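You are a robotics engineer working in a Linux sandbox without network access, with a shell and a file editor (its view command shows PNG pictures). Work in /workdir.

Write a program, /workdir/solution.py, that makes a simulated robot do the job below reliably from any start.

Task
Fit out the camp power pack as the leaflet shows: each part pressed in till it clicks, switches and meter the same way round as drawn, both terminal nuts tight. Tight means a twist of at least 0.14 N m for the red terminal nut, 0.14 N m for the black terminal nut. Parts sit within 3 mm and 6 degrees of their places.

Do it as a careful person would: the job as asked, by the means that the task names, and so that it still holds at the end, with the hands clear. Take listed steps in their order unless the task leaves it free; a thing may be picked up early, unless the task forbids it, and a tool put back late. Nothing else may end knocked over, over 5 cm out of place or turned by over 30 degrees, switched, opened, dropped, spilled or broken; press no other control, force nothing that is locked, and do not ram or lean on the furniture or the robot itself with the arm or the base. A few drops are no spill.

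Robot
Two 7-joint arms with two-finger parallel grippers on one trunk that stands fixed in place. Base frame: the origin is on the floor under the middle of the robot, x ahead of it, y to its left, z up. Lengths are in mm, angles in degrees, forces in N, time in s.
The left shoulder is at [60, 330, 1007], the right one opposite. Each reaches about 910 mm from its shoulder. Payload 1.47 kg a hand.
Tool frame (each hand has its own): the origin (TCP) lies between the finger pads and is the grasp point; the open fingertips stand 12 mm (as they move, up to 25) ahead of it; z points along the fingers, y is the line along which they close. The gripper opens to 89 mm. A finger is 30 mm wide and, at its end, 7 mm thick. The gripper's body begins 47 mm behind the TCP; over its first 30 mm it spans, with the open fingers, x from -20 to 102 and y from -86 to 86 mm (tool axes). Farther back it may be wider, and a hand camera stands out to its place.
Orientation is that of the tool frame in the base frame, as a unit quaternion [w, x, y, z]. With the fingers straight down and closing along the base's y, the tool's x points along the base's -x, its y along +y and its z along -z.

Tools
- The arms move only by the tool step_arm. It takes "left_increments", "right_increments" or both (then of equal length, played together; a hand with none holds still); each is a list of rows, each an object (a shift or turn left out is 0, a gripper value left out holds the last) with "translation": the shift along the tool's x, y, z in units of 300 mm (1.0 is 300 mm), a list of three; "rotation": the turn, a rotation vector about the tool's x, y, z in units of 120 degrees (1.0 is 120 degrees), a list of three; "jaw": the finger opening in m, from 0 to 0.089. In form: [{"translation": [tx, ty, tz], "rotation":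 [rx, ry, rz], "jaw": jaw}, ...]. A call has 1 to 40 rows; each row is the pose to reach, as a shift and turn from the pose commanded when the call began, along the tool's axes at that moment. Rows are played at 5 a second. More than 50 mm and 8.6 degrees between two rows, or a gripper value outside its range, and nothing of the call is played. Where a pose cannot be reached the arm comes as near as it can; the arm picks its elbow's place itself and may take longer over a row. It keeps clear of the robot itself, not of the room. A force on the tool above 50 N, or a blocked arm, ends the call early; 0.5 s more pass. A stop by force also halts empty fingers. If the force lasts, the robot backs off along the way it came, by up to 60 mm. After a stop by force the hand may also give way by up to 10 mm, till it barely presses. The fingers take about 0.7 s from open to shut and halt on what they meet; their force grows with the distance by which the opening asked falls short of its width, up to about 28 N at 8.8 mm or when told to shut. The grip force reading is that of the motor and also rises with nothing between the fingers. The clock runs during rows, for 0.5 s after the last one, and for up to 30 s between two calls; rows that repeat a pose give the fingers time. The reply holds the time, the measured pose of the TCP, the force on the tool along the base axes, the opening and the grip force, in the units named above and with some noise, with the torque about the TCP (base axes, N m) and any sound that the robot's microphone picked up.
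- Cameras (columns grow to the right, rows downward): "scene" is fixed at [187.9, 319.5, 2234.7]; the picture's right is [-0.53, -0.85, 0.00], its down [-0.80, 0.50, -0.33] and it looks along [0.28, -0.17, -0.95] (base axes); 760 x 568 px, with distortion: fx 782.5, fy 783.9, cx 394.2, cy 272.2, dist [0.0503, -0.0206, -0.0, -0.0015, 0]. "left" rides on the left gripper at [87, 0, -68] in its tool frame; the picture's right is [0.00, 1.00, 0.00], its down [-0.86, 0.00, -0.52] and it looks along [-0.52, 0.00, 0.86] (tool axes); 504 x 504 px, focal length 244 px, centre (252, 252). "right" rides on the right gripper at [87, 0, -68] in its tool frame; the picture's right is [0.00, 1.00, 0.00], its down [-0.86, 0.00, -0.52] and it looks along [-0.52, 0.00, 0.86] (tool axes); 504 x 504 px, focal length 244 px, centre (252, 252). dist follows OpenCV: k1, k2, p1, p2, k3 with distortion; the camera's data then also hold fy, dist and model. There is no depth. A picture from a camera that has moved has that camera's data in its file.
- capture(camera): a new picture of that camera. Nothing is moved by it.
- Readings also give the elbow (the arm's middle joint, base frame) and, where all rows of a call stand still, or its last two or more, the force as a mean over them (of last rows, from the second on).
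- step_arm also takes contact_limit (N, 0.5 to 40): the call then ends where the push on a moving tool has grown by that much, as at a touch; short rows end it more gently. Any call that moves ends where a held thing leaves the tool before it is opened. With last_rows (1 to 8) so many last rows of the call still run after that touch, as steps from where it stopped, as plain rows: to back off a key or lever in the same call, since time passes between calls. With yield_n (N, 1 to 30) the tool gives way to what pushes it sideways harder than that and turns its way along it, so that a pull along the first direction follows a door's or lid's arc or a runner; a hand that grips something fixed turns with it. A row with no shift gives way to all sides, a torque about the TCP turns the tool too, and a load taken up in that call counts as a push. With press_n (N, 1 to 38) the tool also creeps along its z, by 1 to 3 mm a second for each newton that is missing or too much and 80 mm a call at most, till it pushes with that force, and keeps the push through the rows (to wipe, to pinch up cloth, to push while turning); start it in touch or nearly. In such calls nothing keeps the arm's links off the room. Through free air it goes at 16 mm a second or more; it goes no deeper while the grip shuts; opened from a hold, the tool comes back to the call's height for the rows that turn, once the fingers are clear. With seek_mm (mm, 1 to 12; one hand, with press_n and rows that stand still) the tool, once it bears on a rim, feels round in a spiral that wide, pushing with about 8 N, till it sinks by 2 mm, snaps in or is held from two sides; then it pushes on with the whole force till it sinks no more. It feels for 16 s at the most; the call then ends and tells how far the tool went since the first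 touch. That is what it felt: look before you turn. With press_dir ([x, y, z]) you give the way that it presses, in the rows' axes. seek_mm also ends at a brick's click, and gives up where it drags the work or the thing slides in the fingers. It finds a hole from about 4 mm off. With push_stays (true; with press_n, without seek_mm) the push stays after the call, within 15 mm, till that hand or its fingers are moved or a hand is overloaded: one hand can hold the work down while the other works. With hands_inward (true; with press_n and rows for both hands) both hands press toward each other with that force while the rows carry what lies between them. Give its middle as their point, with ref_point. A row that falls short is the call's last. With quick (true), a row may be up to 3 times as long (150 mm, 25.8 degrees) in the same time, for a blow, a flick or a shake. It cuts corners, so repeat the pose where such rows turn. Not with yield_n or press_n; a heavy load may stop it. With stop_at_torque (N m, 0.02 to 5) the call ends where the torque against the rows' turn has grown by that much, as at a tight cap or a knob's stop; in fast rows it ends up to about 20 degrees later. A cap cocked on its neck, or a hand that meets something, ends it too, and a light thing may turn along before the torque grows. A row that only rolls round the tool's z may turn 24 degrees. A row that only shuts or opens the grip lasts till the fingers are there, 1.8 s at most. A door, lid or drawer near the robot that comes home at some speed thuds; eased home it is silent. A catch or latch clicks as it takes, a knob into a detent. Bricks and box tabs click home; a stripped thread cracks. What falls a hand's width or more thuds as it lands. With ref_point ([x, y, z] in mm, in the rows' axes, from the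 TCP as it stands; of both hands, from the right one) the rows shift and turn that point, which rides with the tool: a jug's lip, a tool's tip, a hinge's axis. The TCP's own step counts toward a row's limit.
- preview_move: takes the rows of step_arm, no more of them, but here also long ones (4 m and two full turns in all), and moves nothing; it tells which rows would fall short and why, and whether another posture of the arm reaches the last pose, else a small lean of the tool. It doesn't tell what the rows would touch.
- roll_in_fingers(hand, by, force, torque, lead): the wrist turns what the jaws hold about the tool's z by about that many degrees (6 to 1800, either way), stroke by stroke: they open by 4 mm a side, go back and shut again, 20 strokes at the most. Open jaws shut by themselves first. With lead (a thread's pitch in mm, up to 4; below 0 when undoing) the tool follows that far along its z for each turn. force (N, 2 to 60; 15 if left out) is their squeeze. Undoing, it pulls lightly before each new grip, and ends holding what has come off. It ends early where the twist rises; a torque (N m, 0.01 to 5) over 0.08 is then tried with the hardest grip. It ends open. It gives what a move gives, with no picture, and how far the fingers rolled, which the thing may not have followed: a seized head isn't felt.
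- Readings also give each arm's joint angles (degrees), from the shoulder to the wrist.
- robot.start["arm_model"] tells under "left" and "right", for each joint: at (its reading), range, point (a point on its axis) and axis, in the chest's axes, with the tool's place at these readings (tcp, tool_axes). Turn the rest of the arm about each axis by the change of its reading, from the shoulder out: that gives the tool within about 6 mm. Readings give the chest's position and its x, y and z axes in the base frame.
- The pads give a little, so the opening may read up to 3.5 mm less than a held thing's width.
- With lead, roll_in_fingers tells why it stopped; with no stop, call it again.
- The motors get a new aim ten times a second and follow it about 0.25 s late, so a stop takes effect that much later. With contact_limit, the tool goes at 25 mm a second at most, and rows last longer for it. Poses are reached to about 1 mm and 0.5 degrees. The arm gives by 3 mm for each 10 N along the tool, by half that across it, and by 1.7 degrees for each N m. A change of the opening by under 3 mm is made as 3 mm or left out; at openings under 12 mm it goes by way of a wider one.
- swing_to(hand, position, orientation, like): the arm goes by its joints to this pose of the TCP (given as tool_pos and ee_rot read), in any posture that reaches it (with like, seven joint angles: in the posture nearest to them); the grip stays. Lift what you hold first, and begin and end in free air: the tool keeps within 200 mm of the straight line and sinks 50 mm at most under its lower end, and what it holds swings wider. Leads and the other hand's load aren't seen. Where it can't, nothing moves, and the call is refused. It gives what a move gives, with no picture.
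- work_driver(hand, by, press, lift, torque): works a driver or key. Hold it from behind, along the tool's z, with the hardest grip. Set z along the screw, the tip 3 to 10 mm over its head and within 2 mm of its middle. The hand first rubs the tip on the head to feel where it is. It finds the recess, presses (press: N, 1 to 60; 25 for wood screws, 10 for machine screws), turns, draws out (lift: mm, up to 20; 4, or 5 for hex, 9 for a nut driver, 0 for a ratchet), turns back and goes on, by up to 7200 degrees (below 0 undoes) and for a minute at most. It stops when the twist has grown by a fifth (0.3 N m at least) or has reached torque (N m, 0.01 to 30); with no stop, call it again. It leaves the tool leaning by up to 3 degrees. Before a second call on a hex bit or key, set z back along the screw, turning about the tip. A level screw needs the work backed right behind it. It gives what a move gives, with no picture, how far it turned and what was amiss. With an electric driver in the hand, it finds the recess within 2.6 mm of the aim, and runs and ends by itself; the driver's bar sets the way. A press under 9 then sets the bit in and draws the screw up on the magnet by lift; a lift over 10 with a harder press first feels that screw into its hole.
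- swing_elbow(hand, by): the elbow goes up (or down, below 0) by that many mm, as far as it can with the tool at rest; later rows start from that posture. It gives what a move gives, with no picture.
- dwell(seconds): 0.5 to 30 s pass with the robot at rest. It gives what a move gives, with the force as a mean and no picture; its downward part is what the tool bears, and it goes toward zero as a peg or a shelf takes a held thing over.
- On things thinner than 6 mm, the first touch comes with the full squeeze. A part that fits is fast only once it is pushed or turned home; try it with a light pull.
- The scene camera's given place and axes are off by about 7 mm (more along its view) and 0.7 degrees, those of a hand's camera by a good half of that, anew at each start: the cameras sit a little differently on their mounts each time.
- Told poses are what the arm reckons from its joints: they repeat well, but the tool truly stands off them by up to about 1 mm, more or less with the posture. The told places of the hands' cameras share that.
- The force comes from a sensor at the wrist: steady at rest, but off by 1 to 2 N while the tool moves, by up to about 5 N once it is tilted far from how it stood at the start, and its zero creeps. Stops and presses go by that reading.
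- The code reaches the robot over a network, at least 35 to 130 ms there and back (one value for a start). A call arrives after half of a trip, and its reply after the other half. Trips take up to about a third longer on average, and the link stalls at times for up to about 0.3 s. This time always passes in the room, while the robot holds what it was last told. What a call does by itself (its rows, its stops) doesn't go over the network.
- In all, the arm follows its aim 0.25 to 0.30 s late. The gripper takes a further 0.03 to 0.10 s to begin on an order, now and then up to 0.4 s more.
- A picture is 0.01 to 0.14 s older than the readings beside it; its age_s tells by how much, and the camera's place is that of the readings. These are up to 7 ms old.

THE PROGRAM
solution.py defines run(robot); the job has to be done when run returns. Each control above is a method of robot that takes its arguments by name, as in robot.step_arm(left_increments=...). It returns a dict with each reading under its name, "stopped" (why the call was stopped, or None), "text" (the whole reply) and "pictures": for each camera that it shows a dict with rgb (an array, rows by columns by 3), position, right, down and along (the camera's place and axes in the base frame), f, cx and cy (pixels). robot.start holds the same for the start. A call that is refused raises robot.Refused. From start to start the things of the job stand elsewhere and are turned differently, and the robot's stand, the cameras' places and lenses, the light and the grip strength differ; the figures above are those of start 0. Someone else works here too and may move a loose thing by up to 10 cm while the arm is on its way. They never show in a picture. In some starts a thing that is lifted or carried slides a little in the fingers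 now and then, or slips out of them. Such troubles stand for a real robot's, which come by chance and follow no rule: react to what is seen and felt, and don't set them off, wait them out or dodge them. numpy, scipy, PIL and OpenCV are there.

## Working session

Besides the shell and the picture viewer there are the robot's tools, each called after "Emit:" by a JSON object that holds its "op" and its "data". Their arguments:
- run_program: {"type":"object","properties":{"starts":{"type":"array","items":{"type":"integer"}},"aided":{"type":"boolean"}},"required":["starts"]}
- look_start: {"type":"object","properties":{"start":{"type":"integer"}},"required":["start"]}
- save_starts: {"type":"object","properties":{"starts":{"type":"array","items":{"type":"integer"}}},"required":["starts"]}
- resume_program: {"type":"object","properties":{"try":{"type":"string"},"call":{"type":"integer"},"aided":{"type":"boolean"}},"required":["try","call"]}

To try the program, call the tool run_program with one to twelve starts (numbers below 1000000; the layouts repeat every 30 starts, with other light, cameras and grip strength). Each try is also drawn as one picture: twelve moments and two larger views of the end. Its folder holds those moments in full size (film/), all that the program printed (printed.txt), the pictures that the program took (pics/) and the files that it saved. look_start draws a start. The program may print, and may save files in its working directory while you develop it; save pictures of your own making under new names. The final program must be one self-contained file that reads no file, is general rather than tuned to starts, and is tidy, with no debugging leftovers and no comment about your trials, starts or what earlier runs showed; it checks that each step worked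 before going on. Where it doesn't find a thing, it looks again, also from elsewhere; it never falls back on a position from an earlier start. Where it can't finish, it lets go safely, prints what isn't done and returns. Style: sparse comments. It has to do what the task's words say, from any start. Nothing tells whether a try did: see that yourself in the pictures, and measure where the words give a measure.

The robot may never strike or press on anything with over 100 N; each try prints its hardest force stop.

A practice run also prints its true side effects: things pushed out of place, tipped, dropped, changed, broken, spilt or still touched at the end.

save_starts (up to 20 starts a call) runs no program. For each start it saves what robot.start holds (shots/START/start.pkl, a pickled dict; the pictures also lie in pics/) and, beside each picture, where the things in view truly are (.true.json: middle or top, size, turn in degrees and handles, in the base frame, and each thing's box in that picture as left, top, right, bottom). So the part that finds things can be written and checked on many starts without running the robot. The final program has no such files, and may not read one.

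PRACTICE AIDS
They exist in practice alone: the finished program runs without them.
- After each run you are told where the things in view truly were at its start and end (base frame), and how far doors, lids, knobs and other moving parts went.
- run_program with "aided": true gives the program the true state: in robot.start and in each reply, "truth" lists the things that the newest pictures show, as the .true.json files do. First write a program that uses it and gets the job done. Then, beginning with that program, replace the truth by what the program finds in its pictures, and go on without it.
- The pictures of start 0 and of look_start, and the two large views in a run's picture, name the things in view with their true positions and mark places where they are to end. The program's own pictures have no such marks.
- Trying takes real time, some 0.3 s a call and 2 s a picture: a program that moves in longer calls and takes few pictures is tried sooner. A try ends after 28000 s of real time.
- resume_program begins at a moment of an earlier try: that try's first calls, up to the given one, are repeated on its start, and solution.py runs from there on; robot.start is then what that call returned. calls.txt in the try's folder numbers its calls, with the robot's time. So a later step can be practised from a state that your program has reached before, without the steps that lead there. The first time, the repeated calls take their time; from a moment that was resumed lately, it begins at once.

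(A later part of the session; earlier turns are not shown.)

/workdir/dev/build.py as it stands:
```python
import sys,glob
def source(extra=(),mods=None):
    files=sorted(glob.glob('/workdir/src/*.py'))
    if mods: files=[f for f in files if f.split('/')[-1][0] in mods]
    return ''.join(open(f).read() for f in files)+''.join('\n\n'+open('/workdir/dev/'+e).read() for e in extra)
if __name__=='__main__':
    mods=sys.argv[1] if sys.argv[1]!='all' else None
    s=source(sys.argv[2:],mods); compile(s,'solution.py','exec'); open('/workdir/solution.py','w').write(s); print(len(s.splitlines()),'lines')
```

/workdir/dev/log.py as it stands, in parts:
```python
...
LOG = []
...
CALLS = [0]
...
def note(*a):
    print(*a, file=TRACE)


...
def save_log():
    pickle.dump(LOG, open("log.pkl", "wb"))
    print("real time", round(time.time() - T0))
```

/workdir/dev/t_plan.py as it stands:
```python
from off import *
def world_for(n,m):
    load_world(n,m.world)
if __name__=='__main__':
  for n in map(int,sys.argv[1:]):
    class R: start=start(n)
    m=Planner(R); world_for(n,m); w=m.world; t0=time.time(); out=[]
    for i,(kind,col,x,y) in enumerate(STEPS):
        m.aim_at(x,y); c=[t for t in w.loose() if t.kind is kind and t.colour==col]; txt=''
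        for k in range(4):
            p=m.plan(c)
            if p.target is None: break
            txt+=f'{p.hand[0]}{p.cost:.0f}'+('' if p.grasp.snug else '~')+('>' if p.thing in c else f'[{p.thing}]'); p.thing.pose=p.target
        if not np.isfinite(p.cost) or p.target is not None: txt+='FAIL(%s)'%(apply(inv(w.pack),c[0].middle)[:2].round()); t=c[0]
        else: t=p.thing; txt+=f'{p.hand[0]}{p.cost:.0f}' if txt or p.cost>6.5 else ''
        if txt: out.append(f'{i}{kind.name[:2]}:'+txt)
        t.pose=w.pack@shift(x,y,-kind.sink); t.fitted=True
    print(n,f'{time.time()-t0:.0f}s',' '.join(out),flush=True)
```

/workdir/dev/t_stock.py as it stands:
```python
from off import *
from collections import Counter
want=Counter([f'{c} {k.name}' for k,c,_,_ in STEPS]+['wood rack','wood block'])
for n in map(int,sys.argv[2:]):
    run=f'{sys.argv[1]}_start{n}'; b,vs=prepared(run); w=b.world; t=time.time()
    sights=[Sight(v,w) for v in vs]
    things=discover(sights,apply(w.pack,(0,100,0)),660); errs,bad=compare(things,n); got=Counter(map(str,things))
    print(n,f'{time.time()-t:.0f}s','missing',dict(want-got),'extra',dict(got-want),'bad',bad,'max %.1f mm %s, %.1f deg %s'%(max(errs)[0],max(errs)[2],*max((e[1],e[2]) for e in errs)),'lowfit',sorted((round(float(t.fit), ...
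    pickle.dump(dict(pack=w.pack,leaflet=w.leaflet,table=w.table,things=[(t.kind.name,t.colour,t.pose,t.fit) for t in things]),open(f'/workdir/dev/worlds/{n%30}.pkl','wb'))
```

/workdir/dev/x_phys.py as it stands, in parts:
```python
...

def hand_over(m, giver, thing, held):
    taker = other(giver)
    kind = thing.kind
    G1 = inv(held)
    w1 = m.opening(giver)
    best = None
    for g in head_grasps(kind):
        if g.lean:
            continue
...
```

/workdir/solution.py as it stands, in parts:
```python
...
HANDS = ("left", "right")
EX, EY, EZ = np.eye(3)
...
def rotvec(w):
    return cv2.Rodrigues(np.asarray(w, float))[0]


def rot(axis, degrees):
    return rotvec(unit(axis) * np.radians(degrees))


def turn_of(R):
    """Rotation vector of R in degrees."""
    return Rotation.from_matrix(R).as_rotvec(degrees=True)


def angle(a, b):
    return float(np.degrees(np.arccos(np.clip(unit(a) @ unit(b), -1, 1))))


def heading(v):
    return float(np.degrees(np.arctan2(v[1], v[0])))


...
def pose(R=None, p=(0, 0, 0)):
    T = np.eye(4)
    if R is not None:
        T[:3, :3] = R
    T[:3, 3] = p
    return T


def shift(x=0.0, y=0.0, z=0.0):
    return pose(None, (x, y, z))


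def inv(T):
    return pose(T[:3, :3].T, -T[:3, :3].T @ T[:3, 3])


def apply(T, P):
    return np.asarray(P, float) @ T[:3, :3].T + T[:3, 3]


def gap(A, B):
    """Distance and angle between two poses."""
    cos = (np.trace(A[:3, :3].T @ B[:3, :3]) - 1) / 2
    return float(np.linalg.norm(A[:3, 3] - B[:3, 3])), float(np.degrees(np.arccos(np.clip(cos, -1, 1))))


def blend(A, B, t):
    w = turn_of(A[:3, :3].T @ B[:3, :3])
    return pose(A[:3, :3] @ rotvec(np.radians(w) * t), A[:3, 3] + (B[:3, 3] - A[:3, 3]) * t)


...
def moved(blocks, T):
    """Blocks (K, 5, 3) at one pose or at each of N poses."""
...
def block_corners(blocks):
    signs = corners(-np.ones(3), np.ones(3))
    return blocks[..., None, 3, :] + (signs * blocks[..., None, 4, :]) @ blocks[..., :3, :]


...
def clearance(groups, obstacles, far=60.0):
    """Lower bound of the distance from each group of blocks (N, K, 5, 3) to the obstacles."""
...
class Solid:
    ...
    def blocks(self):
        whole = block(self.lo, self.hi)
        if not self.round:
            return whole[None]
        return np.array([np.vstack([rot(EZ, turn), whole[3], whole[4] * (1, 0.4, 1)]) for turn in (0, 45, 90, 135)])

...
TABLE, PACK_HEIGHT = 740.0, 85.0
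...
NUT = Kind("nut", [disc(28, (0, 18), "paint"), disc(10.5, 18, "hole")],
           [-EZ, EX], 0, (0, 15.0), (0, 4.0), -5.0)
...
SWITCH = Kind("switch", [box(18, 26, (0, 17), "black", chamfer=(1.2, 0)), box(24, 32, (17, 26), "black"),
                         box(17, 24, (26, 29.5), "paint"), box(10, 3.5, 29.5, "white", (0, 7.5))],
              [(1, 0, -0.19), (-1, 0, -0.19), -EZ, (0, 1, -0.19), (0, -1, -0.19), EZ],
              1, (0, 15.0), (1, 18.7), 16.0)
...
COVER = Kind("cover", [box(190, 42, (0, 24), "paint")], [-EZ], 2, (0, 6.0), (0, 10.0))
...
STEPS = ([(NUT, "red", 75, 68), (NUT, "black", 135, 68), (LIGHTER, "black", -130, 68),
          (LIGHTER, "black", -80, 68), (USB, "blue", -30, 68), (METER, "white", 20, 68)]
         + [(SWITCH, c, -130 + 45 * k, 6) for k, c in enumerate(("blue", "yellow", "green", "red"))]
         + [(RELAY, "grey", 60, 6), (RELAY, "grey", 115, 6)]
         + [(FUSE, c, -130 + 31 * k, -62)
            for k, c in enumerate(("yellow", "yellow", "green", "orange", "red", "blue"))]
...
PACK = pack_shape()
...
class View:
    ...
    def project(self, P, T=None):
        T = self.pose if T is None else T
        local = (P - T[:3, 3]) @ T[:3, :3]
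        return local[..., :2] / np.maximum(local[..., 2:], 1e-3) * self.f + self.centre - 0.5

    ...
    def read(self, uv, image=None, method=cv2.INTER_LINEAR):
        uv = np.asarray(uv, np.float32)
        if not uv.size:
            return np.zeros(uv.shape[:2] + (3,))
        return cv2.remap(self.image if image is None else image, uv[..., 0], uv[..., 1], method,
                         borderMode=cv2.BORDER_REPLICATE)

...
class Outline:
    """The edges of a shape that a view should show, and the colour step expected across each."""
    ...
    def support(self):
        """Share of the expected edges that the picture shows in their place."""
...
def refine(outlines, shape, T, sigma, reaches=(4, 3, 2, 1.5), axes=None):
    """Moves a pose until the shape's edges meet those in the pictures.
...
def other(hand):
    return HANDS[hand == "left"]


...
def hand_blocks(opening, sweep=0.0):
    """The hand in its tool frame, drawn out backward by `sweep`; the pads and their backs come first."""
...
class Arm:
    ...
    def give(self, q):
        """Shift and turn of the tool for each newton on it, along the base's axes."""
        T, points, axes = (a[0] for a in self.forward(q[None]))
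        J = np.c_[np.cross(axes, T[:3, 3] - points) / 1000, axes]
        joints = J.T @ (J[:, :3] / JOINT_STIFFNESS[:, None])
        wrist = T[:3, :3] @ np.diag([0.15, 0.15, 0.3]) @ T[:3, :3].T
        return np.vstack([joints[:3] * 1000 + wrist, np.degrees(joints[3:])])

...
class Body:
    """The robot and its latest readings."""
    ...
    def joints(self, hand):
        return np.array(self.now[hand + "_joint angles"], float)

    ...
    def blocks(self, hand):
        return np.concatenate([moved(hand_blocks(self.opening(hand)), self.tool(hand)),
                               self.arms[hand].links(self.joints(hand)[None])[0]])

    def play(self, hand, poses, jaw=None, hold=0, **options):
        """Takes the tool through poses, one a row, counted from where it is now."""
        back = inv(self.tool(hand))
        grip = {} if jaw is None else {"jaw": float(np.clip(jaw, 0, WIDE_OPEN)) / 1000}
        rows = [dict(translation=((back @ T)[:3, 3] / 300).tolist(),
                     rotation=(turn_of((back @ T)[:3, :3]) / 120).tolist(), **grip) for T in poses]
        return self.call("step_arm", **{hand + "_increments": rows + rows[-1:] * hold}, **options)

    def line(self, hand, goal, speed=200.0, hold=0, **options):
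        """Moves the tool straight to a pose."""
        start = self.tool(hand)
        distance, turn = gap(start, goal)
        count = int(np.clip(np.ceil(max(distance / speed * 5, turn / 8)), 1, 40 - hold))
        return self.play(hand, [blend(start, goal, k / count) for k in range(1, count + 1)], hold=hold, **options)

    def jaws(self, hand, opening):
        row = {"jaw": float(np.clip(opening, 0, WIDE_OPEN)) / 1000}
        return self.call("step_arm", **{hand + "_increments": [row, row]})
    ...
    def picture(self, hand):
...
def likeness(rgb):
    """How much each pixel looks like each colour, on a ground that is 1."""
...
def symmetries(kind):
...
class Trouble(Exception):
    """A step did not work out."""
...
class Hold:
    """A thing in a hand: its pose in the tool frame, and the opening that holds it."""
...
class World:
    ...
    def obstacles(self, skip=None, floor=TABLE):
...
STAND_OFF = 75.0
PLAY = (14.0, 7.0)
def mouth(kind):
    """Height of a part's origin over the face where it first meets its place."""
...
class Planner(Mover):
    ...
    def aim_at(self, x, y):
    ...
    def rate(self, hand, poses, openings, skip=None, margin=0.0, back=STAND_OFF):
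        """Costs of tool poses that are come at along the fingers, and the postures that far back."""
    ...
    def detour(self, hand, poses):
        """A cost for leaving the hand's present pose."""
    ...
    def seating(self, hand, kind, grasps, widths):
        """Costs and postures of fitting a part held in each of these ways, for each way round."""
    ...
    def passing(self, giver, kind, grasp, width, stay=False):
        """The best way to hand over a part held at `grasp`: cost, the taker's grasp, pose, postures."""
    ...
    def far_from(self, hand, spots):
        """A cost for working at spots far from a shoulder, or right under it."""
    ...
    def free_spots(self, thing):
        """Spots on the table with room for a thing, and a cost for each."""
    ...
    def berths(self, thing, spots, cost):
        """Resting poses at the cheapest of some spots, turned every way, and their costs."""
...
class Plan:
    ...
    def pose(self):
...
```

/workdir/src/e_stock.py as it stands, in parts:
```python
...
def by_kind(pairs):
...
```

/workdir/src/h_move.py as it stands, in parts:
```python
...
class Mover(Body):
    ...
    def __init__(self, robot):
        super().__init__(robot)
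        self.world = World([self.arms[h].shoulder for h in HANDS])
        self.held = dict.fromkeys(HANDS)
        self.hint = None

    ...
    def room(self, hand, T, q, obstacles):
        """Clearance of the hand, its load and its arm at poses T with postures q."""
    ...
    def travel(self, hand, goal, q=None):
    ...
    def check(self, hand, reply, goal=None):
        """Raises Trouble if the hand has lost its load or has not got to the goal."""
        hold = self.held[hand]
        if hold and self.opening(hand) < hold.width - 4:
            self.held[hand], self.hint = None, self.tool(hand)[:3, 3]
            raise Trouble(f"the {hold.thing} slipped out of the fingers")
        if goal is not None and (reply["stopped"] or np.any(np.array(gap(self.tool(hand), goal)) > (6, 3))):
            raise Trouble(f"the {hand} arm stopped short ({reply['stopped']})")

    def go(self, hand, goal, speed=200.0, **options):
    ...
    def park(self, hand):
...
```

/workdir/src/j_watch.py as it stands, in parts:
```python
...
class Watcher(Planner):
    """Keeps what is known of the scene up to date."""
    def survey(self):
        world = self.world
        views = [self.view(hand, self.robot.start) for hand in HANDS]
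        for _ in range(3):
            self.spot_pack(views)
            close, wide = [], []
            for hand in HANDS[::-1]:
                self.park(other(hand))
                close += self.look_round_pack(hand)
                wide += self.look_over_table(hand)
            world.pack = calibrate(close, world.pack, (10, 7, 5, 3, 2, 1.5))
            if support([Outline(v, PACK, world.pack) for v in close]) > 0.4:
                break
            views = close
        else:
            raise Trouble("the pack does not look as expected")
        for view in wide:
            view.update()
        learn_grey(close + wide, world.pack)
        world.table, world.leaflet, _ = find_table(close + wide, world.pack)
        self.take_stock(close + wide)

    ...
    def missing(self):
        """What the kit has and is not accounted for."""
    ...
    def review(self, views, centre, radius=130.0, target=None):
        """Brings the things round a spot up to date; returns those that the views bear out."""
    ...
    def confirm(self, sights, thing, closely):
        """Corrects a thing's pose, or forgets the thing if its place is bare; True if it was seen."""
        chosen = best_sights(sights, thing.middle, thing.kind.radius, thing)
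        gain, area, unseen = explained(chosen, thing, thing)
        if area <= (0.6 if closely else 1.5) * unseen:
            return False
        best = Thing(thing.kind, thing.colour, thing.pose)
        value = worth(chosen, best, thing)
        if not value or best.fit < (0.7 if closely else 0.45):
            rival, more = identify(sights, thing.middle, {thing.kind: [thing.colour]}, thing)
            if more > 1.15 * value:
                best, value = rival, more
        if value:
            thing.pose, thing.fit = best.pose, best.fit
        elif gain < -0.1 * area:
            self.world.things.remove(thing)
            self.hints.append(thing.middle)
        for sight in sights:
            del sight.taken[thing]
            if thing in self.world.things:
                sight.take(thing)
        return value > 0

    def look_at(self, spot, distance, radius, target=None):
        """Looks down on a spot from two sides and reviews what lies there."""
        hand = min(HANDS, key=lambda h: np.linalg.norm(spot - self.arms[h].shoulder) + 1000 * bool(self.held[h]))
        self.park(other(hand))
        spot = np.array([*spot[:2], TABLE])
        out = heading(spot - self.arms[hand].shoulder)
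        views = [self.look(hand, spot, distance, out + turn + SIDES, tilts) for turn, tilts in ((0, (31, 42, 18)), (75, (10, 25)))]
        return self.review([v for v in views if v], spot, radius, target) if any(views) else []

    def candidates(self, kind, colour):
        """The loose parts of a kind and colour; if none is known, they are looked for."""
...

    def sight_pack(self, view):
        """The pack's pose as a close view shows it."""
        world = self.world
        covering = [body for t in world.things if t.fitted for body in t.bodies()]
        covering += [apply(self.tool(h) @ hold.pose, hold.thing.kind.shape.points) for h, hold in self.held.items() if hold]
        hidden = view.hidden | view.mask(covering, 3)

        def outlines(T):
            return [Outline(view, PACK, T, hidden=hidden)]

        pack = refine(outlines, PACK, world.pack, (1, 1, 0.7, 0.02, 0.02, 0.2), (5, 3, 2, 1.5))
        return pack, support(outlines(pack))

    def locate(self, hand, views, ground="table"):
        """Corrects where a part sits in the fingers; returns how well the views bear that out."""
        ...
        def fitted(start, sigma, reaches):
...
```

```bash
cd /workdir; cat > dev/ed.py <<'E'
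def sub(f,a,b,n=1):
    f='/workdir/src/'+f if '/' not in f else f
    s=open(f).read(); assert s.count(a)==n,(f,a,s.count(a)); open(f,'w').write(s.replace(a,b))
def between(f,a,b,new):
    f='/workdir/src/'+f
    s=open(f).read(); i=s.index(a); j=s.index(b,i+1) if b else len(s); open(f,'w').write(s[:i]+new+s[j:])
E
cd dev; python - <<'E'
from ed import *
sub('h_move.py','''            self.held[hand], self.hint = None, self.tool(hand)[:3, 3]
''','''            self.held[hand] = None
            self.hints.append(self.tool(hand)[:3, 3])
''')
sub('h_move.py','self.hint = None','self.hints = []')
sub('/workdir/dev/t_stock.py','660);','660,by_kind(STOCK));')
E
cd ..; cat > src/k_hands.py <<'E'


# ---------------------------------------------------------------- taking, passing and laying down

class Handler(Watcher):
    """Takes things from the table, passes them between the hands and lays them down."""

    def __init__(self, robot):
        super().__init__(robot)
        self.zero = {h: self.force(h) for h in HANDS}

    def load(self, hand):
        return self.force(hand) - self.zero[hand]

    def bear(self, hand, force):
        """Moves the arm's aim so that the tool pushes straight down with a force."""
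        step = self.arms[hand].give(self.joints(hand)) @ (self.load(hand) - force * EZ)
        tool = self.tool(hand)
        goal = pose(rotvec(np.radians(step[3:])) @ tool[:3, :3], tool[:3, 3] + step[:3])
        self.check(hand, self.play(hand, [blend(tool, goal, 0.5), goal], hold=1))

    def unload(self, hand, limit=2.5):
        for _ in range(3):
            if np.linalg.norm(self.load(hand)) > limit:
                self.bear(hand, 0.0)

    def feel(self, hand, goal, limit=4.0):
        """Moves gently toward a pose; True if the tool touched something on the way."""
        reply = self.line(hand, goal, 25, contact_limit=limit)
        self.check(hand, reply)
        return bool(reply["stopped"])

    def lower(self, hand, depth):
        return self.feel(hand, shift(z=-depth) @ self.tool(hand))

    def rise(self, hand, height):
        self.go(hand, shift(z=height) @ self.tool(hand), 100)

    def open_to(self, hand, opening):
        change = abs(self.opening(hand) - opening)
        if 1.2 < change < 3.5:
            self.jaws(hand, opening + 8)
        if change > 1.2:
            self.jaws(hand, opening)

    def grip(self, hand, thing, grasp):
        """Comes in along the fingers and shuts them; returns where the thing then sits in them."""
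        goal, self.zero[hand] = thing.pose @ grasp.pose, self.force(hand)
        stand_off = goal @ shift(z=-STAND_OFF)
        self.go(hand, goal @ shift(z=-45), 100)
        if self.feel(hand, goal, 5.0) and gap(self.tool(hand), goal)[0] > 2.5:
            self.line(hand, stand_off, 100)
            raise Trouble(f"the fingers met something on their way to the {thing}")
        miss = (inv(self.tool(hand)) @ goal)[:3, 3] * (1, 0, 1)
        opening = self.opening(hand)
        self.jaws(hand, grasp.width - 12 if grasp.snug else 0)
        if not (grasp.width - 3.5 if grasp.snug else 5) < self.opening(hand) < grasp.width + 3.5:
            self.jaws(hand, opening)
            self.line(hand, stand_off, 100)
            raise Trouble(f"the fingers did not close on the {thing} as expected")
        return shift(*miss) @ inv(grasp.pose)

    def let_go(self, hand, play):
        """Opens the fingers; returns the thing, with the pose that it is left in."""
        hold, self.held[hand] = self.held[hand], None
        hold.thing.pose = self.tool(hand) @ hold.pose
        self.jaws(hand, hold.width + play)
        return hold.thing

    def close_in(self, kind, colour):
        """Brings a hand before the thing that is to be taken next, until a picture bears out the plan."""
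        stay = None
        for _ in range(7):
            plan = self.plan(self.candidates(kind, colour), stay)
            if not np.isfinite(plan.cost):
                raise Trouble(f"there is no way to take the {colour} {kind.name}")
            hand, thing, before = plan.hand, plan.thing, plan.pose
            self.park(other(hand))
            self.travel(hand, before @ shift(z=-STAND_OFF), plan.q)
            self.open_to(hand, plan.opening)
            seen = self.review([self.picture(hand)], thing.middle, target=thing)
            if thing not in seen:
                if thing in self.world.things and thing not in self.look_at(thing.middle, 190, 130, thing):
                    self.forget(thing)
                elif thing in self.world.things and np.all(np.array(gap(plan.pose, before)) < (3, 5)):
                    self.travel(hand, plan.pose @ shift(z=-STAND_OFF), plan.q)
                    return plan
                stay = None
                continue
            change = np.array(gap(plan.pose, before))
            if stay and np.all(change < (1, 2)) or np.all(change < (8, 10)) and np.isfinite(
                    self.rate(hand, [plan.pose], plan.opening, margin=-0.5)[1][0]):
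                return plan
            stay = hand
        raise Trouble(f"the {colour} {kind.name} is not where it seemed to be")

    def take(self, plan):
        hand, thing = plan.hand, plan.thing
        in_hand = self.grip(hand, thing, plan.grasp)
        self.world.things.remove(thing)
        self.held[hand] = Hold(thing, in_hand, plan.grasp.width if plan.grasp.snug else self.opening(hand),
                               thing.kind.rests[thing.rest])
        self.rise(hand, 45)

    def lay_down(self, hand, target):
        """Sets what a hand holds on the table at a pose, and looks how it lies."""
        hold = self.held[hand]
        self.travel(hand, shift(z=50) @ target @ inv(hold.pose))
        view = self.picture(hand)
        self.review([view], target[:3, 3])
        self.locate(hand, [view])
        if clearance(moved(hold.thing.kind.shape.blocks, target[None]), self.world.obstacles(floor=TABLE - 100))[0] < 6:
            raise Trouble("the spot on the table is taken")
        self.zero[hand] = self.force(hand)
        self.lower(hand, 56)
        thing = self.let_go(hand, PLAY[0])
        thing.pose = pose(target[:3, :3], (*thing.pose[:2, 3], target[2, 3]))
        self.world.things.append(thing)
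        self.go(hand, self.tool(hand) @ shift(z=-STAND_OFF), 100)
        self.review([self.picture(hand)], thing.middle, target=thing)

    def set_aside(self, hand):
        """Lays down what a hand holds, wherever there is room."""
        hold = self.held[hand]
        hold.thing.pose = self.tool(hand) @ hold.pose
        spots, cost = self.free_spots(hold.thing)
        poses, cost = self.berths(hold.thing, hold.rest, spots, cost + self.far_from(hand, spots) + self.far_from(other(hand), spots) / 3)
        for lift in (0, 5, 15) if len(poses) else ():
            total = cost + self.rate(hand, shift(z=lift) @ poses @ inv(hold.pose), hold.width + PLAY[0])[1]
            if np.isfinite(total.min()):
                return self.lay_down(hand, poses[np.argmin(total)])
        raise Trouble(f"there is no room for the {hold.thing}")

    def hand_over(self, giver):
        """Passes a part that is held by its foot to the other hand, which takes it by its head."""
        taker, hold = other(giver), self.held[giver]
        thing, last = hold.thing, None
        for _ in range(4):
            cost, grasp, X, q = self.passing(giver, thing.kind, inv(hold.pose), hold.width, last is not None)
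            if not np.isfinite(cost):
                raise Trouble(f"there is no way to hand over the {thing}")
            stand_off = X @ grasp.pose @ shift(z=-STAND_OFF)
            if last is not None and np.all(np.array(gap(stand_off, last)) < (6, 7)):
                break
            if q is not None:
                self.park(taker)
                self.travel(giver, X @ inv(hold.pose), q[giver])
            self.travel(taker, stand_off, q and q[taker])
            self.open_to(taker, grasp.width + 12)
            views = [self.picture(taker), self.picture(giver)]
            self.check(giver, self.now)
            self.locate(giver, views)
            if thing.kind is SWITCH:
                self.read_switch(giver, views[0])
            last = stand_off
        else:
            raise Trouble(f"the {thing} does not stay put in the fingers")
        thing.pose = self.tool(giver) @ hold.pose
        self.held[taker] = Hold(thing, self.grip(taker, thing, grasp), grasp.width, pose())
        self.let_go(giver, 8)
        self.go(giver, self.tool(giver) @ shift(z=-STAND_OFF), 100)
        self.check(taker, self.now)

    def read_switch(self, hand, view):
        """Tells from a switch's face which way round it is, and its colour."""
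        hold = self.held[hand]
        T = self.tool(hand) @ hold.pose
        patch = np.array([(x, y, 29.5) for x in np.linspace(-3, 3, 5) for y in np.linspace(-3, 3, 9)])
        ends = [view.read(view.project(apply(T, patch + (0, y, 0)))[None])[0] for y in (7.5, -7.5, 0)]
        white = [np.sort(rgb.min(1) / rgb.max(1))[-12:].mean() for rgb in ends[:2]]
        if abs(white[0] - white[1]) < 0.12:
            raise Trouble("the switch's mark is not to be seen")
        if white[1] > white[0]:
            hold.pose = hold.pose @ pose(rot(EZ, 180))
            hold.rest = hold.rest @ pose(rot(EZ, 180))
        like = likeness(ends[2][None])
        colour = max(by_kind(STOCK)[SWITCH], key=lambda name: like[name].mean())
        if colour != hold.thing.colour and like[colour].mean() > 0.3:
            hold.thing.colour = colour
            raise Trouble(f"this is the {colour} switch")
E
cat > src/l_fit.py <<'E'


# ---------------------------------------------------------------- fitting

PITCH = 1.25
TIGHT = 0.23


class Fitter(Handler):
    """Presses parts in and screws nuts on."""

    def hover(self, hand):
        """Brings the held part just over its place; returns its pose when fitted, and the nut's stroke."""
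        hold, world = self.held[hand], self.world
        kind = hold.thing.kind
        for _ in range(3):
            for short in (0, 3, 7):
                q, cost, strokes = (a[0] for a in self.seating(hand, kind, [inv(hold.pose)], [hold.width], short))
                if np.isfinite(cost.min()):
                    break
            else:
                raise Trouble(f"the {hold.thing} cannot be fitted the way it is held")
            seats = self.site @ shift(z=-kind.sink) @ symmetries(kind)
            above = shift(z=kind.sink + mouth(kind) + 14) @ seats @ inv(hold.pose)
            way = np.argmin(cost + self.detour(hand, world.pack @ above) / 3)
            self.travel(hand, world.pack @ above[way], q[way])
            view = self.picture(hand)
            self.check(hand, self.now)
            pack, fit = self.sight_pack(view)
            if fit < 0.3 or gap(pack, world.pack)[0] > 4:
                self.find_pack_again(hand)
                continue
            before = hold.pose
            self.locate(hand, [view], "face")
            if np.all(np.array(gap(before, hold.pose)) < (3, 4)):
                self.go(hand, pack @ shift(z=kind.sink + mouth(kind) + 5) @ seats[way] @ inv(hold.pose), 40)
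                self.zero[hand] = self.force(hand)
                return pack @ seats[way], min(strokes[way], 180)
        raise Trouble(f"the {hold.thing} could not be lined up with its place")

    def find_pack_again(self, hand):
        raise Trouble("the pack is not where it was")

    def height(self, hand, seat):
        """How far the held part stands over its seat."""
        return (self.tool(hand) @ self.held[hand].pose - seat)[2, 3]

    def press(self, hand, forces, depth):
        """Pushes down with one force after the other, till it clicks or the tool has sunk by `depth`."""
        floor = self.tool(hand)[2, 3] - depth
        self.lower(hand, depth)
        for force in forces:
            if self.clicked or self.tool(hand)[2, 3] < floor + 0.5:
                break
            self.bear(hand, force)
            if not self.clicked and self.load(hand)[2] < 0.4 * force:
                self.unload(hand)
                self.lower(hand, max(1.0, self.tool(hand)[2, 3] - floor))
        self.unload(hand)

    def seek(self, hand):
        """Feels round for the hole; True if the tool sank."""
        before, down = self.tool(hand), -self.tool(hand)[2, :3]
        self.check(hand, self.play(hand, [before] * 5, press_n=9, seek_mm=5, press_dir=down.tolist()))
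        self.unload(hand)
        return (before - self.tool(hand))[2, 3] > 1.8

    def fit(self, hand):
        """Fits the held part and makes sure of it."""
        self.park(other(hand))
        thing = self.held[hand].thing
        seat, stroke = self.hover(hand)
        self.clicked = False
        if thing.kind is NUT:
            self.screw_on(hand, seat, stroke)
        else:
            self.press_in(hand, seat)
        self.let_go(hand, 9)
        thing.pose, thing.fitted = seat, True
        self.world.things.append(thing)
        self.rise(hand, 50)
        fit, proud = self.inspect(self.picture(hand), thing)
        if thing.kind is not NUT and (not self.clicked or fit > 0.4 and proud > 3):
            self.push_home(hand, thing, proud)

    def press_in(self, hand, seat):
        kind = self.held[hand].thing.kind
        self.press(hand, (5, 5, 8, 8), self.height(hand, seat) + 2)
        for _ in range(2):
            if not self.clicked and self.height(hand, seat) > 8.5:
                self.seek(hand)
                self.press(hand, (5, 8, 8), self.height(hand, seat) + 2)
        if not self.clicked and self.height(hand, seat) > 8.5:
            raise Trouble(f"the {kind.name} does not go into its place")
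        for again in (True, False):
            if not self.clicked:
                self.press(hand, (8, 12, 12, 16, 16, 20, 20, 24, 24, 28, 28), self.height(hand, seat) + 2.5)
            if self.clicked or not (again and self.seek(hand)):
                break

    def inspect(self, view, thing):
        """How well a view shows a part in its place, and how far it stands proud."""
        shape = thing.kind.shape
        screens = np.concatenate([view.robot, moved(PACK.blocks[:1], self.world.pack)]
                                 + [t.blocks() for t in self.world.things if t.fitted and t is not thing and t.kind is not COVER])

        def outlines(T):
            return [Outline(view, shape, T, thing.colour, ground="face", screens=screens)]

        poses = [refine(outlines, shape, shift(z=z) @ thing.pose, (0.3, 0.3, 2, 0.5, 0.5, 2), (3, 2, 1.5)) for z in (0, 3, 6)]
        return max((support(outlines(T)), (T - thing.pose)[2, 3]) for T in poses)

    def push_home(self, hand, thing, proud):
        """Presses on a part that stands in its place with the shut fingertips."""
        R = self.tool(hand)[:3, :3]
        ends = block_corners(hand_blocks(0.0)[:2]).reshape(-1, 3) @ R.T
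        lowest = ends[ends[:, 2] < ends[:, 2].min() + 1].mean(0)
        top = apply(thing.pose, (0, 0, thing.kind.shape.hi[2]))
        self.jaws(hand, 0)
        self.go(hand, pose(R, top - lowest + 14 * EZ), 60)
        self.zero[hand] = self.force(hand)
        self.press(hand, (10, 16, 22, 27, 31, 35, 38, 41, 44), 16)
        self.rise(hand, 40)
        self.jaws(hand, 45)
        fit, proud = self.inspect(self.picture(hand), thing)
        if not self.clicked and not (fit > 0.3 and proud < 1.5):
            raise Trouble(f"the {thing} did not click in")

    def twist(self, hand, axis):
        """The torque on the tool about an upright axis."""
        lever = (self.tool(hand)[:3, 3] - axis) / 1000
        return self.now[hand + "_wrist_torque"][2] + np.cross(lever, self.load(hand))[2]

    def screw_on(self, hand, seat, stroke):
        hold = self.held[hand]
        self.press(hand, (4, 4, 4), self.height(hand, seat) - 3)
        if self.height(hand, seat) > 9.5:
            self.seek(hand)
            self.press(hand, (4, 4), 6)
        if not 3.5 < self.height(hand, seat) < 9.5:
            raise Trouble("the nut does not go onto its stud")
        start, above = self.tool(hand), self.height(hand, seat)
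        axis = (start @ hold.pose)[:3, 3]

        def about(degrees):
            return shift(*axis) @ pose(rot(EZ, degrees)) @ shift(*-axis)

        def arc(T, first, last):
            return [about(a) @ T for a in np.linspace(first, last, int(np.ceil(abs(last - first) / 8)) + 1)[1:]]

        total, stopped = 0.0, False
        while total < 3600:
            free = self.twist(hand, axis)
            self.bear(hand, 3.0)
            if stopped:
                for _ in range(int(min(stroke, 60) // 3)):
                    self.check(hand, self.play(hand, arc(self.tool(hand), 0, -3), hold=2))
                    if self.twist(hand, axis) - free > TIGHT:
                        return
                stopped = self.twist(hand, axis) - free > 0.1
                if self.twist(hand, axis) - free > 0.17:
                    return
            else:
                reply = self.play(hand, arc(self.tool(hand), 0, -stroke), stop_at_torque=0.12)
                self.check(hand, reply)
                stopped = bool(reply["stopped"])
            turned = (heading(start[:3, 1]) - heading(self.tool(hand)[:3, 1]) + 20) % 360 - 20
            total += max(turned, 20)
            self.unload(hand)
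            self.jaws(hand, hold.width + 9)
            self.play(hand, arc(shift(z=-min(above, total / 360 * PITCH)) @ start, -max(turned, 1), 0))
            self.zero[hand] = self.force(hand)
            self.jaws(hand, hold.width - 12)
        raise Trouble("the nut does not get tight")
E
cat > src/m_job.py <<'E'


# ---------------------------------------------------------------- the job

class Job(Fitter):
    """Works through the leaflet's steps."""

    def step(self, kind, colour, x, y):
        """Fits one part, taking up the work again after mishaps."""
        self.aim_at(x, y)
        for attempt in range(8):
            try:
                return self.bring(kind, colour)
            except Trouble as trouble:
                print(f"{colour} {kind.name}: {trouble}")
                self.recover()
                if isinstance(trouble, Lost):
                    break
        raise Trouble(f"the {colour} {kind.name} could not be fitted")

    def bring(self, kind, colour):
        for _ in range(6):
            plan = self.close_in(kind, colour)
            hand, upright = plan.hand, plan.thing.pose[2, 2] > 0.9
            self.take(plan)
            if plan.target is not None:
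                self.lay_down(hand, plan.target)
                continue
            if not upright:
                self.hand_over(hand)
            return self.fit(hand if upright else other(hand))
        raise Trouble("it cannot be brought within reach")

    def recover(self):
        """Frees the hands and lays down what they hold."""
        for hand in sorted(HANDS, key=lambda h: bool(self.held[h])):
            for _ in range(3):
                try:
                    self.unload(hand, 8.0)
                    if self.held[hand]:
                        self.set_aside(hand)
                    self.park(hand)
                    break
                except Trouble as trouble:
                    print(f"{hand} hand: {trouble}")


def run(robot):
    job, done = Job(robot), 0
    try:
        job.survey()
        for step in STEPS:
            job.step(*step)
            done += 1
    except Trouble as trouble:
        print(f"Stopped: {trouble}.")
    job.recover()
    if done < len(STEPS):
        print("Not fitted: " + ", ".join(f"{colour} {kind.name}" for kind, colour, _, _ in STEPS[done:]))
    else:
        print("All parts are fitted.")
E
cd dev; python - <<'E'
from ed import *
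sub('j_watch.py','''            self.world.things.remove(thing)
            self.hints.append(thing.middle)
''','''            self.forget(thing)
''')
sub('j_watch.py','''    def look_at(''','''    def forget(self, thing):
        self.world.things.remove(thing)
        self.hints.append(thing.middle)

    def look_at(''')
E
cat > x_trace.py <<'E'
import traceback


def _wrap(cls, name, before=None, after=None):
    inner = getattr(cls, name)

    def outer(self, *a, **k):
        if before:
            note(before(self, *a, **k))
        t0 = time.process_time()
        try:
            out = inner(self, *a, **k)
        except Trouble as e:
            note(f"TROUBLE in {name}: {e}")
            raise
        if after:
            note(after(self, out, *a, **k), f"({time.process_time() - t0:.1f}s)")
        return out
    setattr(cls, name, outer)


def _d(A, B):
    D = inv(A) @ B
    return f"{D[:3, 3].round(1)} {turn_of(D[:3, :3]).round(1)}"


STATES = {}


def _state(m):
    w = m.world
    th = lambda t: (t.kind.name, t.colour, t.pose.copy(), t.fitted)
    return dict(pack=w.pack, leaflet=w.leaflet, table=w.table, things=[th(t) for t in w.things], site=m.site,
                held={h: (th(x.thing), x.pose.copy(), x.width, x.rest) for h, x in m.held.items() if x},
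                cameras={h: (c.offset.copy(), c.grey) for h, c in m.cameras.items()})


def _step(m, kind, colour, x, y):
    STATES[f"call{CALLS[0]}"] = _state(m)
    return f"STEP {[s[2:] for s in STEPS].index((x, y))} {colour} {kind.name} call {CALLS[0]} t={m.now['time_s']:.0f}"


def _pic(m, out, hand):
    STATES[len(LOG) - 1] = _state(m)
    return ""


_picture = Body.picture


def _picture2(self, hand):
    out = _picture(self, hand)
    _pic(self, out, hand)
    return out


Body.picture = _picture2
_wrap(Job, "step", _step)
_wrap(Planner, "plan", None, lambda m, p, *a: f"PLAN {p.cost:.1f} {p.thing} {p.hand} " + (f"at {p.thing.middle.round()} lean {angle(p.pose[:3, 2], -EZ):.0f} w{p.grasp.width:.0f} o{p.opening:.0f} snug={p.grasp.snug} to {None if p.target is None else p.target[:3, 3].round()}" if p.thing else ""))
_confirm = Watcher.confirm


def _confirm2(self, sights, thing, closely):
    before = thing.pose
    out = _confirm(self, sights, thing, closely)
    if closely or thing not in self.world.things or gap(before, thing.pose)[0] > 2.5:
        note(f"CONFIRM{'*' * closely} {thing} {out} {'' if thing in self.world.things else 'GONE'} fit {thing.fit:.2f} moved {(thing.pose - before)[:2, 3].round(1)} {gap(before, thing.pose)[1]:.1f}")
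    return out


Watcher.confirm = _confirm2
_discover = discover


def discover(*a):
    out = _discover(*a)
    if out:
        note("DISCOVER", len(out), [f"{t} {t.middle[:2].round()} {t.fit:.2f}" for t in out] if len(out) < 6 else "")
    return out


_locate = Watcher.locate


def _locate2(self, hand, *a):
    before = self.held[hand].pose
    out = _locate(self, hand, *a)
    D = self.held[hand].pose @ inv(before)
    middle = self.held[hand].thing.kind.shape.middle
    note(f"LOCATE {out:.2f} {(apply(self.held[hand].pose, middle) - apply(before, middle)).round(1)} {turn_of(D[:3, :3]).round(1)}")
    return out


Watcher.locate = _locate2
_wrap(Watcher, "take_stock", None, lambda m, o, *a: f"STOCK missing {[(k.name, c) for k, c in m.missing()]}")
_wrap(Watcher, "sight_pack", None, lambda m, o, *a: f"PACK {o[1]:.2f} {_d(m.world.pack, o[0])}")
_wrap(Fitter, "inspect", None, lambda m, o, *a: f"INSPECT fit {o[0]:.2f} proud {o[1]:.1f} clicked {m.clicked}")
_wrap(Fitter, "press", None, lambda m, o, hand, *a: f"PRESSED clicked {m.clicked} " + (f"off {_d(m.world.pack @ m.site @ shift(z=-m.held[hand].thing.kind.sink), m.tool(hand) @ m.held[hand].pose)}" if m.held[hand] else ""))
_wrap(Fitter, "seek", None, lambda m, o, *a: f"SEEK {o}")
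_wrap(Fitter, "twist", None, lambda m, o, *a: f"     twist {o:.2f}")
for _cls, _n in ((Handler, "hand_over"), (Handler, "lay_down"), (Handler, "set_aside"), (Fitter, "fit"), (Fitter, "push_home"), (Job, "recover"), (Watcher, "look_at"), (Handler, "take"), (Handler, "close_in")):
    _wrap(_cls, _n, lambda *a, _n=_n, **k: _n.upper())
_run = run


def run(robot):
    try:
        _run(robot)
    except Exception:
        note(traceback.format_exc())
        print(traceback.format_exc()[-600:])
    finally:
        pickle.dump(STATES, open("states.pkl", "wb"))
        save_log()
E
cd ..; python dev/build.py all log.py x_trace.py; cd dev; export OMP_NUM_THREADS=1 OPENBLAS_NUM_THREADS=1; python t_stock.py 019 12; python t_plan.py 1; python -m pyflakes ../solution.py 2>&1 | head
```

```text
2372 lines
12 22s missing {} extra {} bad [] max 1.6 mm red fuse, 166.1 deg orange fuse lowfit [(0.34, 'clear cover'), (0.46, 'wood rack')] share (0.46, 'grey relay')
1 14s 12fu:r8>r3 13fu:r10~>r3
python3.13: No module named pyflakes
```

Emit:
{"op": "run_program", "data": {"starts": [1,0,5,8]}}

```text
start 1: the program ran to its end; ended at 127 s after 68 calls; force stops 0; side effects: none; picture: runs/025_start1/film.png
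truly, at the start (base frame, mm): yellow blade fuse middle [552.0, 67.0, 744.0], turned 102.0 degrees; yellow blade fuse middle [250.0, 288.0, 744.0], turned 18.0 degrees; green blade fuse middle [212.0, 303.0, 744.0], turned 151.0 degrees; orange blade fuse middle [224.0, 174.0, 744.0], turned 174.0 degrees; red blade fuse middle [391.0, 191.0, 744.0], turned -102.0 degrees; blue blade fuse middle [599.0, 209.0, 744.0], turned 25.0 degrees; blue switch module middle [595.0, 132.0, 751.0], turned 161.0 degrees; yellow switch module middle [278.0, 487.0, 751.0], turned 122.0 degrees; green switch module middle [366.0, 443.0, 751.0], turned -17.0 degrees; red switch module middle [573.0, 352.0, 751.0], turned 146.0 degrees; lighter outlet middle [283.0, -355.0, 754.0], turned 106.0 degrees; lighter outlet middle [243.0, -285.0, 754.0], turned -127.0 degrees; usb outlet middle [582.0, -478.0, 754.0], turned 68.0 degrees; volt meter middle [250.0, -26.0, 754.0], turned -122.0 degrees; grey relay middle [401.0, -317.0, 754.0], turned -4.0 degrees; grey relay middle [299.0, -527.0, 754.0], turned -116.0 degrees
truly, at the end (base frame, mm): yellow blade fuse middle [552.0, 67.0, 744.0], turned 102.0 degrees; yellow blade fuse middle [250.0, 288.0, 744.0], turned 18.0 degrees; green blade fuse middle [212.0, 303.0, 744.0], turned 151.0 degrees; orange blade fuse middle [224.0, 174.0, 744.0], turned 174.0 degrees; red blade fuse middle [391.0, 191.0, 744.0], turned -102.0 degrees; blue blade fuse middle [599.0, 209.0, 744.0], turned 25.0 degrees; blue switch module middle [595.0, 132.0, 751.0], turned 161.0 degrees; yellow switch module middle [278.0, 487.0, 751.0], turned 122.0 degrees; green switch module middle [366.0, 443.0, 751.0], turned -17.0 degrees; red switch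 module middle [573.0, 352.0, 751.0], turned 146.0 degrees; lighter outlet middle [283.0, -355.0, 754.0], turned 106.0 degrees; lighter outlet middle [243.0, -285.0, 754.0], turned -127.0 degrees; volt meter middle [250.0, -26.0, 754.0], turned -122.0 degrees; grey relay middle [401.0, -317.0, 754.0], turned -4.0 degrees; grey relay middle [299.0, -527.0, 754.0], turned -116.0 degrees; red terminal nut middle [497.0, -265.0, 749.0], turned 119.0 degrees
65, in step
    return self.bring(kind, colour)
           ~~~~~~~~~~^^^^^^^^^^^^^^
  File "solution.py", line 2175, in bring
    plan = self.close_in(kind, colour)
  File "solution.py", line 2270, in outer
    out = inner(self, *a, **k)
  File "solution.py", line 1879, in close_in
    seen = self.review([self.picture(hand)], thing.middle, target=thing)
  File "solution.py", line 1705, in review
    seen += [thing] * self.confirm(sights, thing, thing is target)
            ~~~~~~~~^~~~~~~~~~~~~~~~~~~~~~~~~~~~~~~~~~~~~~~~~~~~~~
TypeError: can't multiply sequence by non-int of type 'numpy.bool'

real time 162

start 0: the program ran to its end; ended at 119 s after 67 calls; force stops 0; side effects: none; picture: runs/025_start0/film.png
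truly, at the start (base frame, mm): yellow blade fuse middle [653.0, 446.0, 744.0], turned -6.0 degrees; yellow blade fuse middle [680.0, 362.0, 744.0], turned -27.0 degrees; green blade fuse middle [480.0, 46.0, 744.0], turned -78.0 degrees; orange blade fuse middle [492.0, 236.0, 744.0], turned 95.0 degrees; red blade fuse middle [488.0, 108.0, 744.0], turned -43.0 degrees; blue blade fuse middle [513.0, 514.0, 744.0], turned 107.0 degrees; blue switch module middle [659.0, 294.0, 751.0], turned 173.0 degrees; yellow switch module middle [477.0, 396.0, 751.0], turned -113.0 degrees; green switch module middle [481.0, -80.0, 751.0], turned -16.0 degrees; red switch module middle [475.0, 318.0, 751.0], turned -152.0 degrees; lighter outlet middle [851.0, -476.0, 754.0], turned 3.0 degrees; lighter outlet middle [671.0, -481.0, 754.0], turned -68.0 degrees; usb outlet middle [515.0, -213.0, 754.0], turned -7.0 degrees; volt meter middle [565.0, -342.0, 754.0], turned 39.0 degrees; grey relay middle [674.0, -242.0, 754.0], turned -45.0 degrees; grey relay middle [754.0, -232.0, 754.0], turned 78.0 degrees
truly, at the end (base frame, mm): yellow blade fuse middle [653.0, 446.0, 744.0], turned -6.0 degrees; yellow blade fuse middle [680.0, 362.0, 744.0], turned -27.0 degrees; green blade fuse middle [480.0, 46.0, 744.0], turned -78.0 degrees; orange blade fuse middle [492.0, 236.0, 744.0], turned 95.0 degrees; red blade fuse middle [488.0, 108.0, 744.0], turned -43.0 degrees; blue blade fuse middle [513.0, 514.0, 744.0], turned 107.0 degrees; blue switch module middle [659.0, 294.0, 751.0], turned 173.0 degrees; yellow switch module middle [477.0, 396.0, 751.0], turned -113.0 degrees; green switch module middle [481.0, -80.0, 751.0], turned -16.0 degrees; red switch module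 middle [475.0, 318.0, 751.0], turned -152.0 degrees; lighter outlet middle [851.0, -476.0, 754.0], turned 3.0 degrees; lighter outlet middle [671.0, -481.0, 754.0], turned -68.0 degrees; usb outlet middle [515.0, -213.0, 754.0], turned -7.0 degrees; volt meter middle [565.0, -342.0, 754.0], turned 39.0 degrees; grey relay middle [674.0, -242.0, 754.0], turned -45.0 degrees; grey relay middle [754.0, -232.0, 754.0], turned 78.0 degrees
65, in step
    return self.bring(kind, colour)
           ~~~~~~~~~~^^^^^^^^^^^^^^
  File "solution.py", line 2175, in bring
    plan = self.close_in(kind, colour)
  File "solution.py", line 2270, in outer
    out = inner(self, *a, **k)
  File "solution.py", line 1879, in close_in
    seen = self.review([self.picture(hand)], thing.middle, target=thing)
  File "solution.py", line 1705, in review
    seen += [thing] * self.confirm(sights, thing, thing is target)
            ~~~~~~~~^~~~~~~~~~~~~~~~~~~~~~~~~~~~~~~~~~~~~~~~~~~~~~
TypeError: can't multiply sequence by non-int of type 'numpy.bool'

real time 152

start 5: the program ran to its end; ended at 125 s after 68 calls; force stops 0; side effects: none; picture: runs/025_start5/film.png
truly, at the start (base frame, mm): yellow blade fuse middle [559.0, 484.0, 744.0], turned -107.0 degrees; yellow blade fuse middle [463.0, 513.0, 744.0], turned 95.0 degrees; green blade fuse middle [409.0, 489.0, 744.0], turned 111.0 degrees; orange blade fuse middle [504.0, 571.0, 744.0], turned -62.0 degrees; red blade fuse middle [292.0, 158.0, 744.0], turned -147.0 degrees; blue blade fuse middle [432.0, 366.0, 744.0], turned -150.0 degrees; blue switch module middle [286.0, 414.0, 751.0], turned 75.0 degrees; yellow switch module middle [274.0, 273.0, 751.0], turned 91.0 degrees; green switch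 module middle [641.0, 147.0, 751.0], turned -127.0 degrees; red switch module middle [620.0, 239.0, 751.0], turned 135.0 degrees; lighter outlet middle [296.0, -211.0, 754.0], turned 31.0 degrees; lighter outlet middle [567.0, -226.0, 754.0], turned -18.0 degrees; usb outlet middle [596.0, -81.0, 754.0], turned -5.0 degrees; volt meter middle [371.0, -258.0, 754.0], turned 127.0 degrees; grey relay middle [383.0, -140.0, 754.0], turned 41.0 degrees; grey relay middle [465.0, -203.0, 754.0], turned 114.0 degrees
truly, at the end (base frame, mm): yellow blade fuse middle [559.0, 484.0, 744.0], turned -107.0 degrees; yellow blade fuse middle [463.0, 513.0, 744.0], turned 95.0 degrees; green blade fuse middle [409.0, 489.0, 744.0], turned 111.0 degrees; orange blade fuse middle [504.0, 571.0, 744.0], turned -62.0 degrees; red blade fuse middle [292.0, 158.0, 744.0], turned -147.0 degrees; blue blade fuse middle [432.0, 366.0, 744.0], turned -150.0 degrees; blue switch module middle [286.0, 414.0, 751.0], turned 75.0 degrees; yellow switch module middle [274.0, 273.0, 751.0], turned 91.0 degrees; green switch module middle [641.0, 147.0, 751.0], turned -127.0 degrees; red switch module middle [620.0, 239.0, 751.0], turned 135.0 degrees; lighter outlet middle [296.0, -211.0, 754.0], turned 31.0 degrees; lighter outlet middle [567.0, -226.0, 754.0], turned -18.0 degrees; usb outlet middle [596.0, -81.0, 754.0], turned -5.0 degrees; volt meter middle [371.0, -258.0, 754.0], turned 127.0 degrees; grey relay middle [383.0, -140.0, 754.0], turned 41.0 degrees; grey relay middle [465.0, -203.0, 754.0], turned 114.0 degrees
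65, in step
    return self.bring(kind, colour)
           ~~~~~~~~~~^^^^^^^^^^^^^^
  File "solution.py", line 2175, in bring
    plan = self.close_in(kind, colour)
  File "solution.py", line 2270, in outer
    out = inner(self, *a, **k)
  File "solution.py", line 1879, in close_in
    seen = self.review([self.picture(hand)], thing.middle, target=thing)
  File "solution.py", line 1705, in review
    seen += [thing] * self.confirm(sights, thing, thing is target)
            ~~~~~~~~^~~~~~~~~~~~~~~~~~~~~~~~~~~~~~~~~~~~~~~~~~~~~~
TypeError: can't multiply sequence by non-int of type 'numpy.bool'

real time 158

start 8: the program ran to its end; ended at 130 s after 68 calls; force stops 0; side effects: none; picture: runs/025_start8/film.png
truly, at the start (base frame, mm): yellow blade fuse middle [425.0, 282.0, 744.0], turned -153.0 degrees; yellow blade fuse middle [279.0, 339.0, 744.0], turned -166.0 degrees; green blade fuse middle [337.0, 420.0, 744.0], turned -27.0 degrees; orange blade fuse middle [287.0, 238.0, 744.0], turned -84.0 degrees; red blade fuse middle [623.0, -11.0, 744.0], turned 172.0 degrees; blue blade fuse middle [284.0, 190.0, 744.0], turned -119.0 degrees; blue switch module middle [301.0, -37.0, 751.0], turned 130.0 degrees; yellow switch module middle [288.0, 276.0, 751.0], turned -163.0 degrees; green switch module middle [434.0, 191.0, 751.0], turned 163.0 degrees; red switch module middle [411.0, 407.0, 751.0], turned 69.0 degrees; lighter outlet middle [574.0, -384.0, 754.0], turned -70.0 degrees; lighter outlet middle [480.0, -339.0, 754.0], turned -175.0 degrees; usb outlet middle [358.0, -478.0, 754.0], turned 32.0 degrees; volt meter middle [642.0, -313.0, 754.0], turned 145.0 degrees; grey relay middle [374.0, -317.0, 754.0], turned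 -18.0 degrees; grey relay middle [588.0, -523.0, 754.0], turned -63.0 degrees
truly, at the end (base frame, mm): yellow blade fuse middle [425.0, 282.0, 744.0], turned -153.0 degrees; yellow blade fuse middle [279.0, 339.0, 744.0], turned -166.0 degrees; green blade fuse middle [337.0, 420.0, 744.0], turned -27.0 degrees; orange blade fuse middle [287.0, 238.0, 744.0], turned -84.0 degrees; red blade fuse middle [623.0, -11.0, 744.0], turned 172.0 degrees; blue blade fuse middle [284.0, 190.0, 744.0], turned -119.0 degrees; blue switch module middle [301.0, -37.0, 751.0], turned 130.0 degrees; yellow switch module middle [288.0, 276.0, 751.0], turned -163.0 degrees; green switch module middle [434.0, 191.0, 751.0], turned 163.0 degrees; red switch module middle [411.0, 407.0, 751.0], turned 69.0 degrees; lighter outlet middle [574.0, -384.0, 754.0], turned -70.0 degrees; lighter outlet middle [480.0, -339.0, 754.0], turned -175.0 degrees; usb outlet middle [358.0, -478.0, 754.0], turned 32.0 degrees; volt meter middle [642.0, -313.0, 754.0], turned 145.0 degrees; grey relay middle [374.0, -317.0, 754.0], turned -18.0 degrees; grey relay middle [588.0, -523.0, 754.0], turned -63.0 degrees
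65, in step
    return self.bring(kind, colour)
           ~~~~~~~~~~^^^^^^^^^^^^^^
  File "solution.py", line 2175, in bring
    plan = self.close_in(kind, colour)
  File "solution.py", line 2270, in outer
    out = inner(self, *a, **k)
  File "solution.py", line 1879, in close_in
    seen = self.review([self.picture(hand)], thing.middle, target=thing)
  File "solution.py", line 1705, in review
    seen += [thing] * self.confirm(sights, thing, thing is target)
            ~~~~~~~~^~~~~~~~~~~~~~~~~~~~~~~~~~~~~~~~~~~~~~~~~~~~~~
TypeError: can't multiply sequence by non-int of type 'numpy.bool'

real time 162
```

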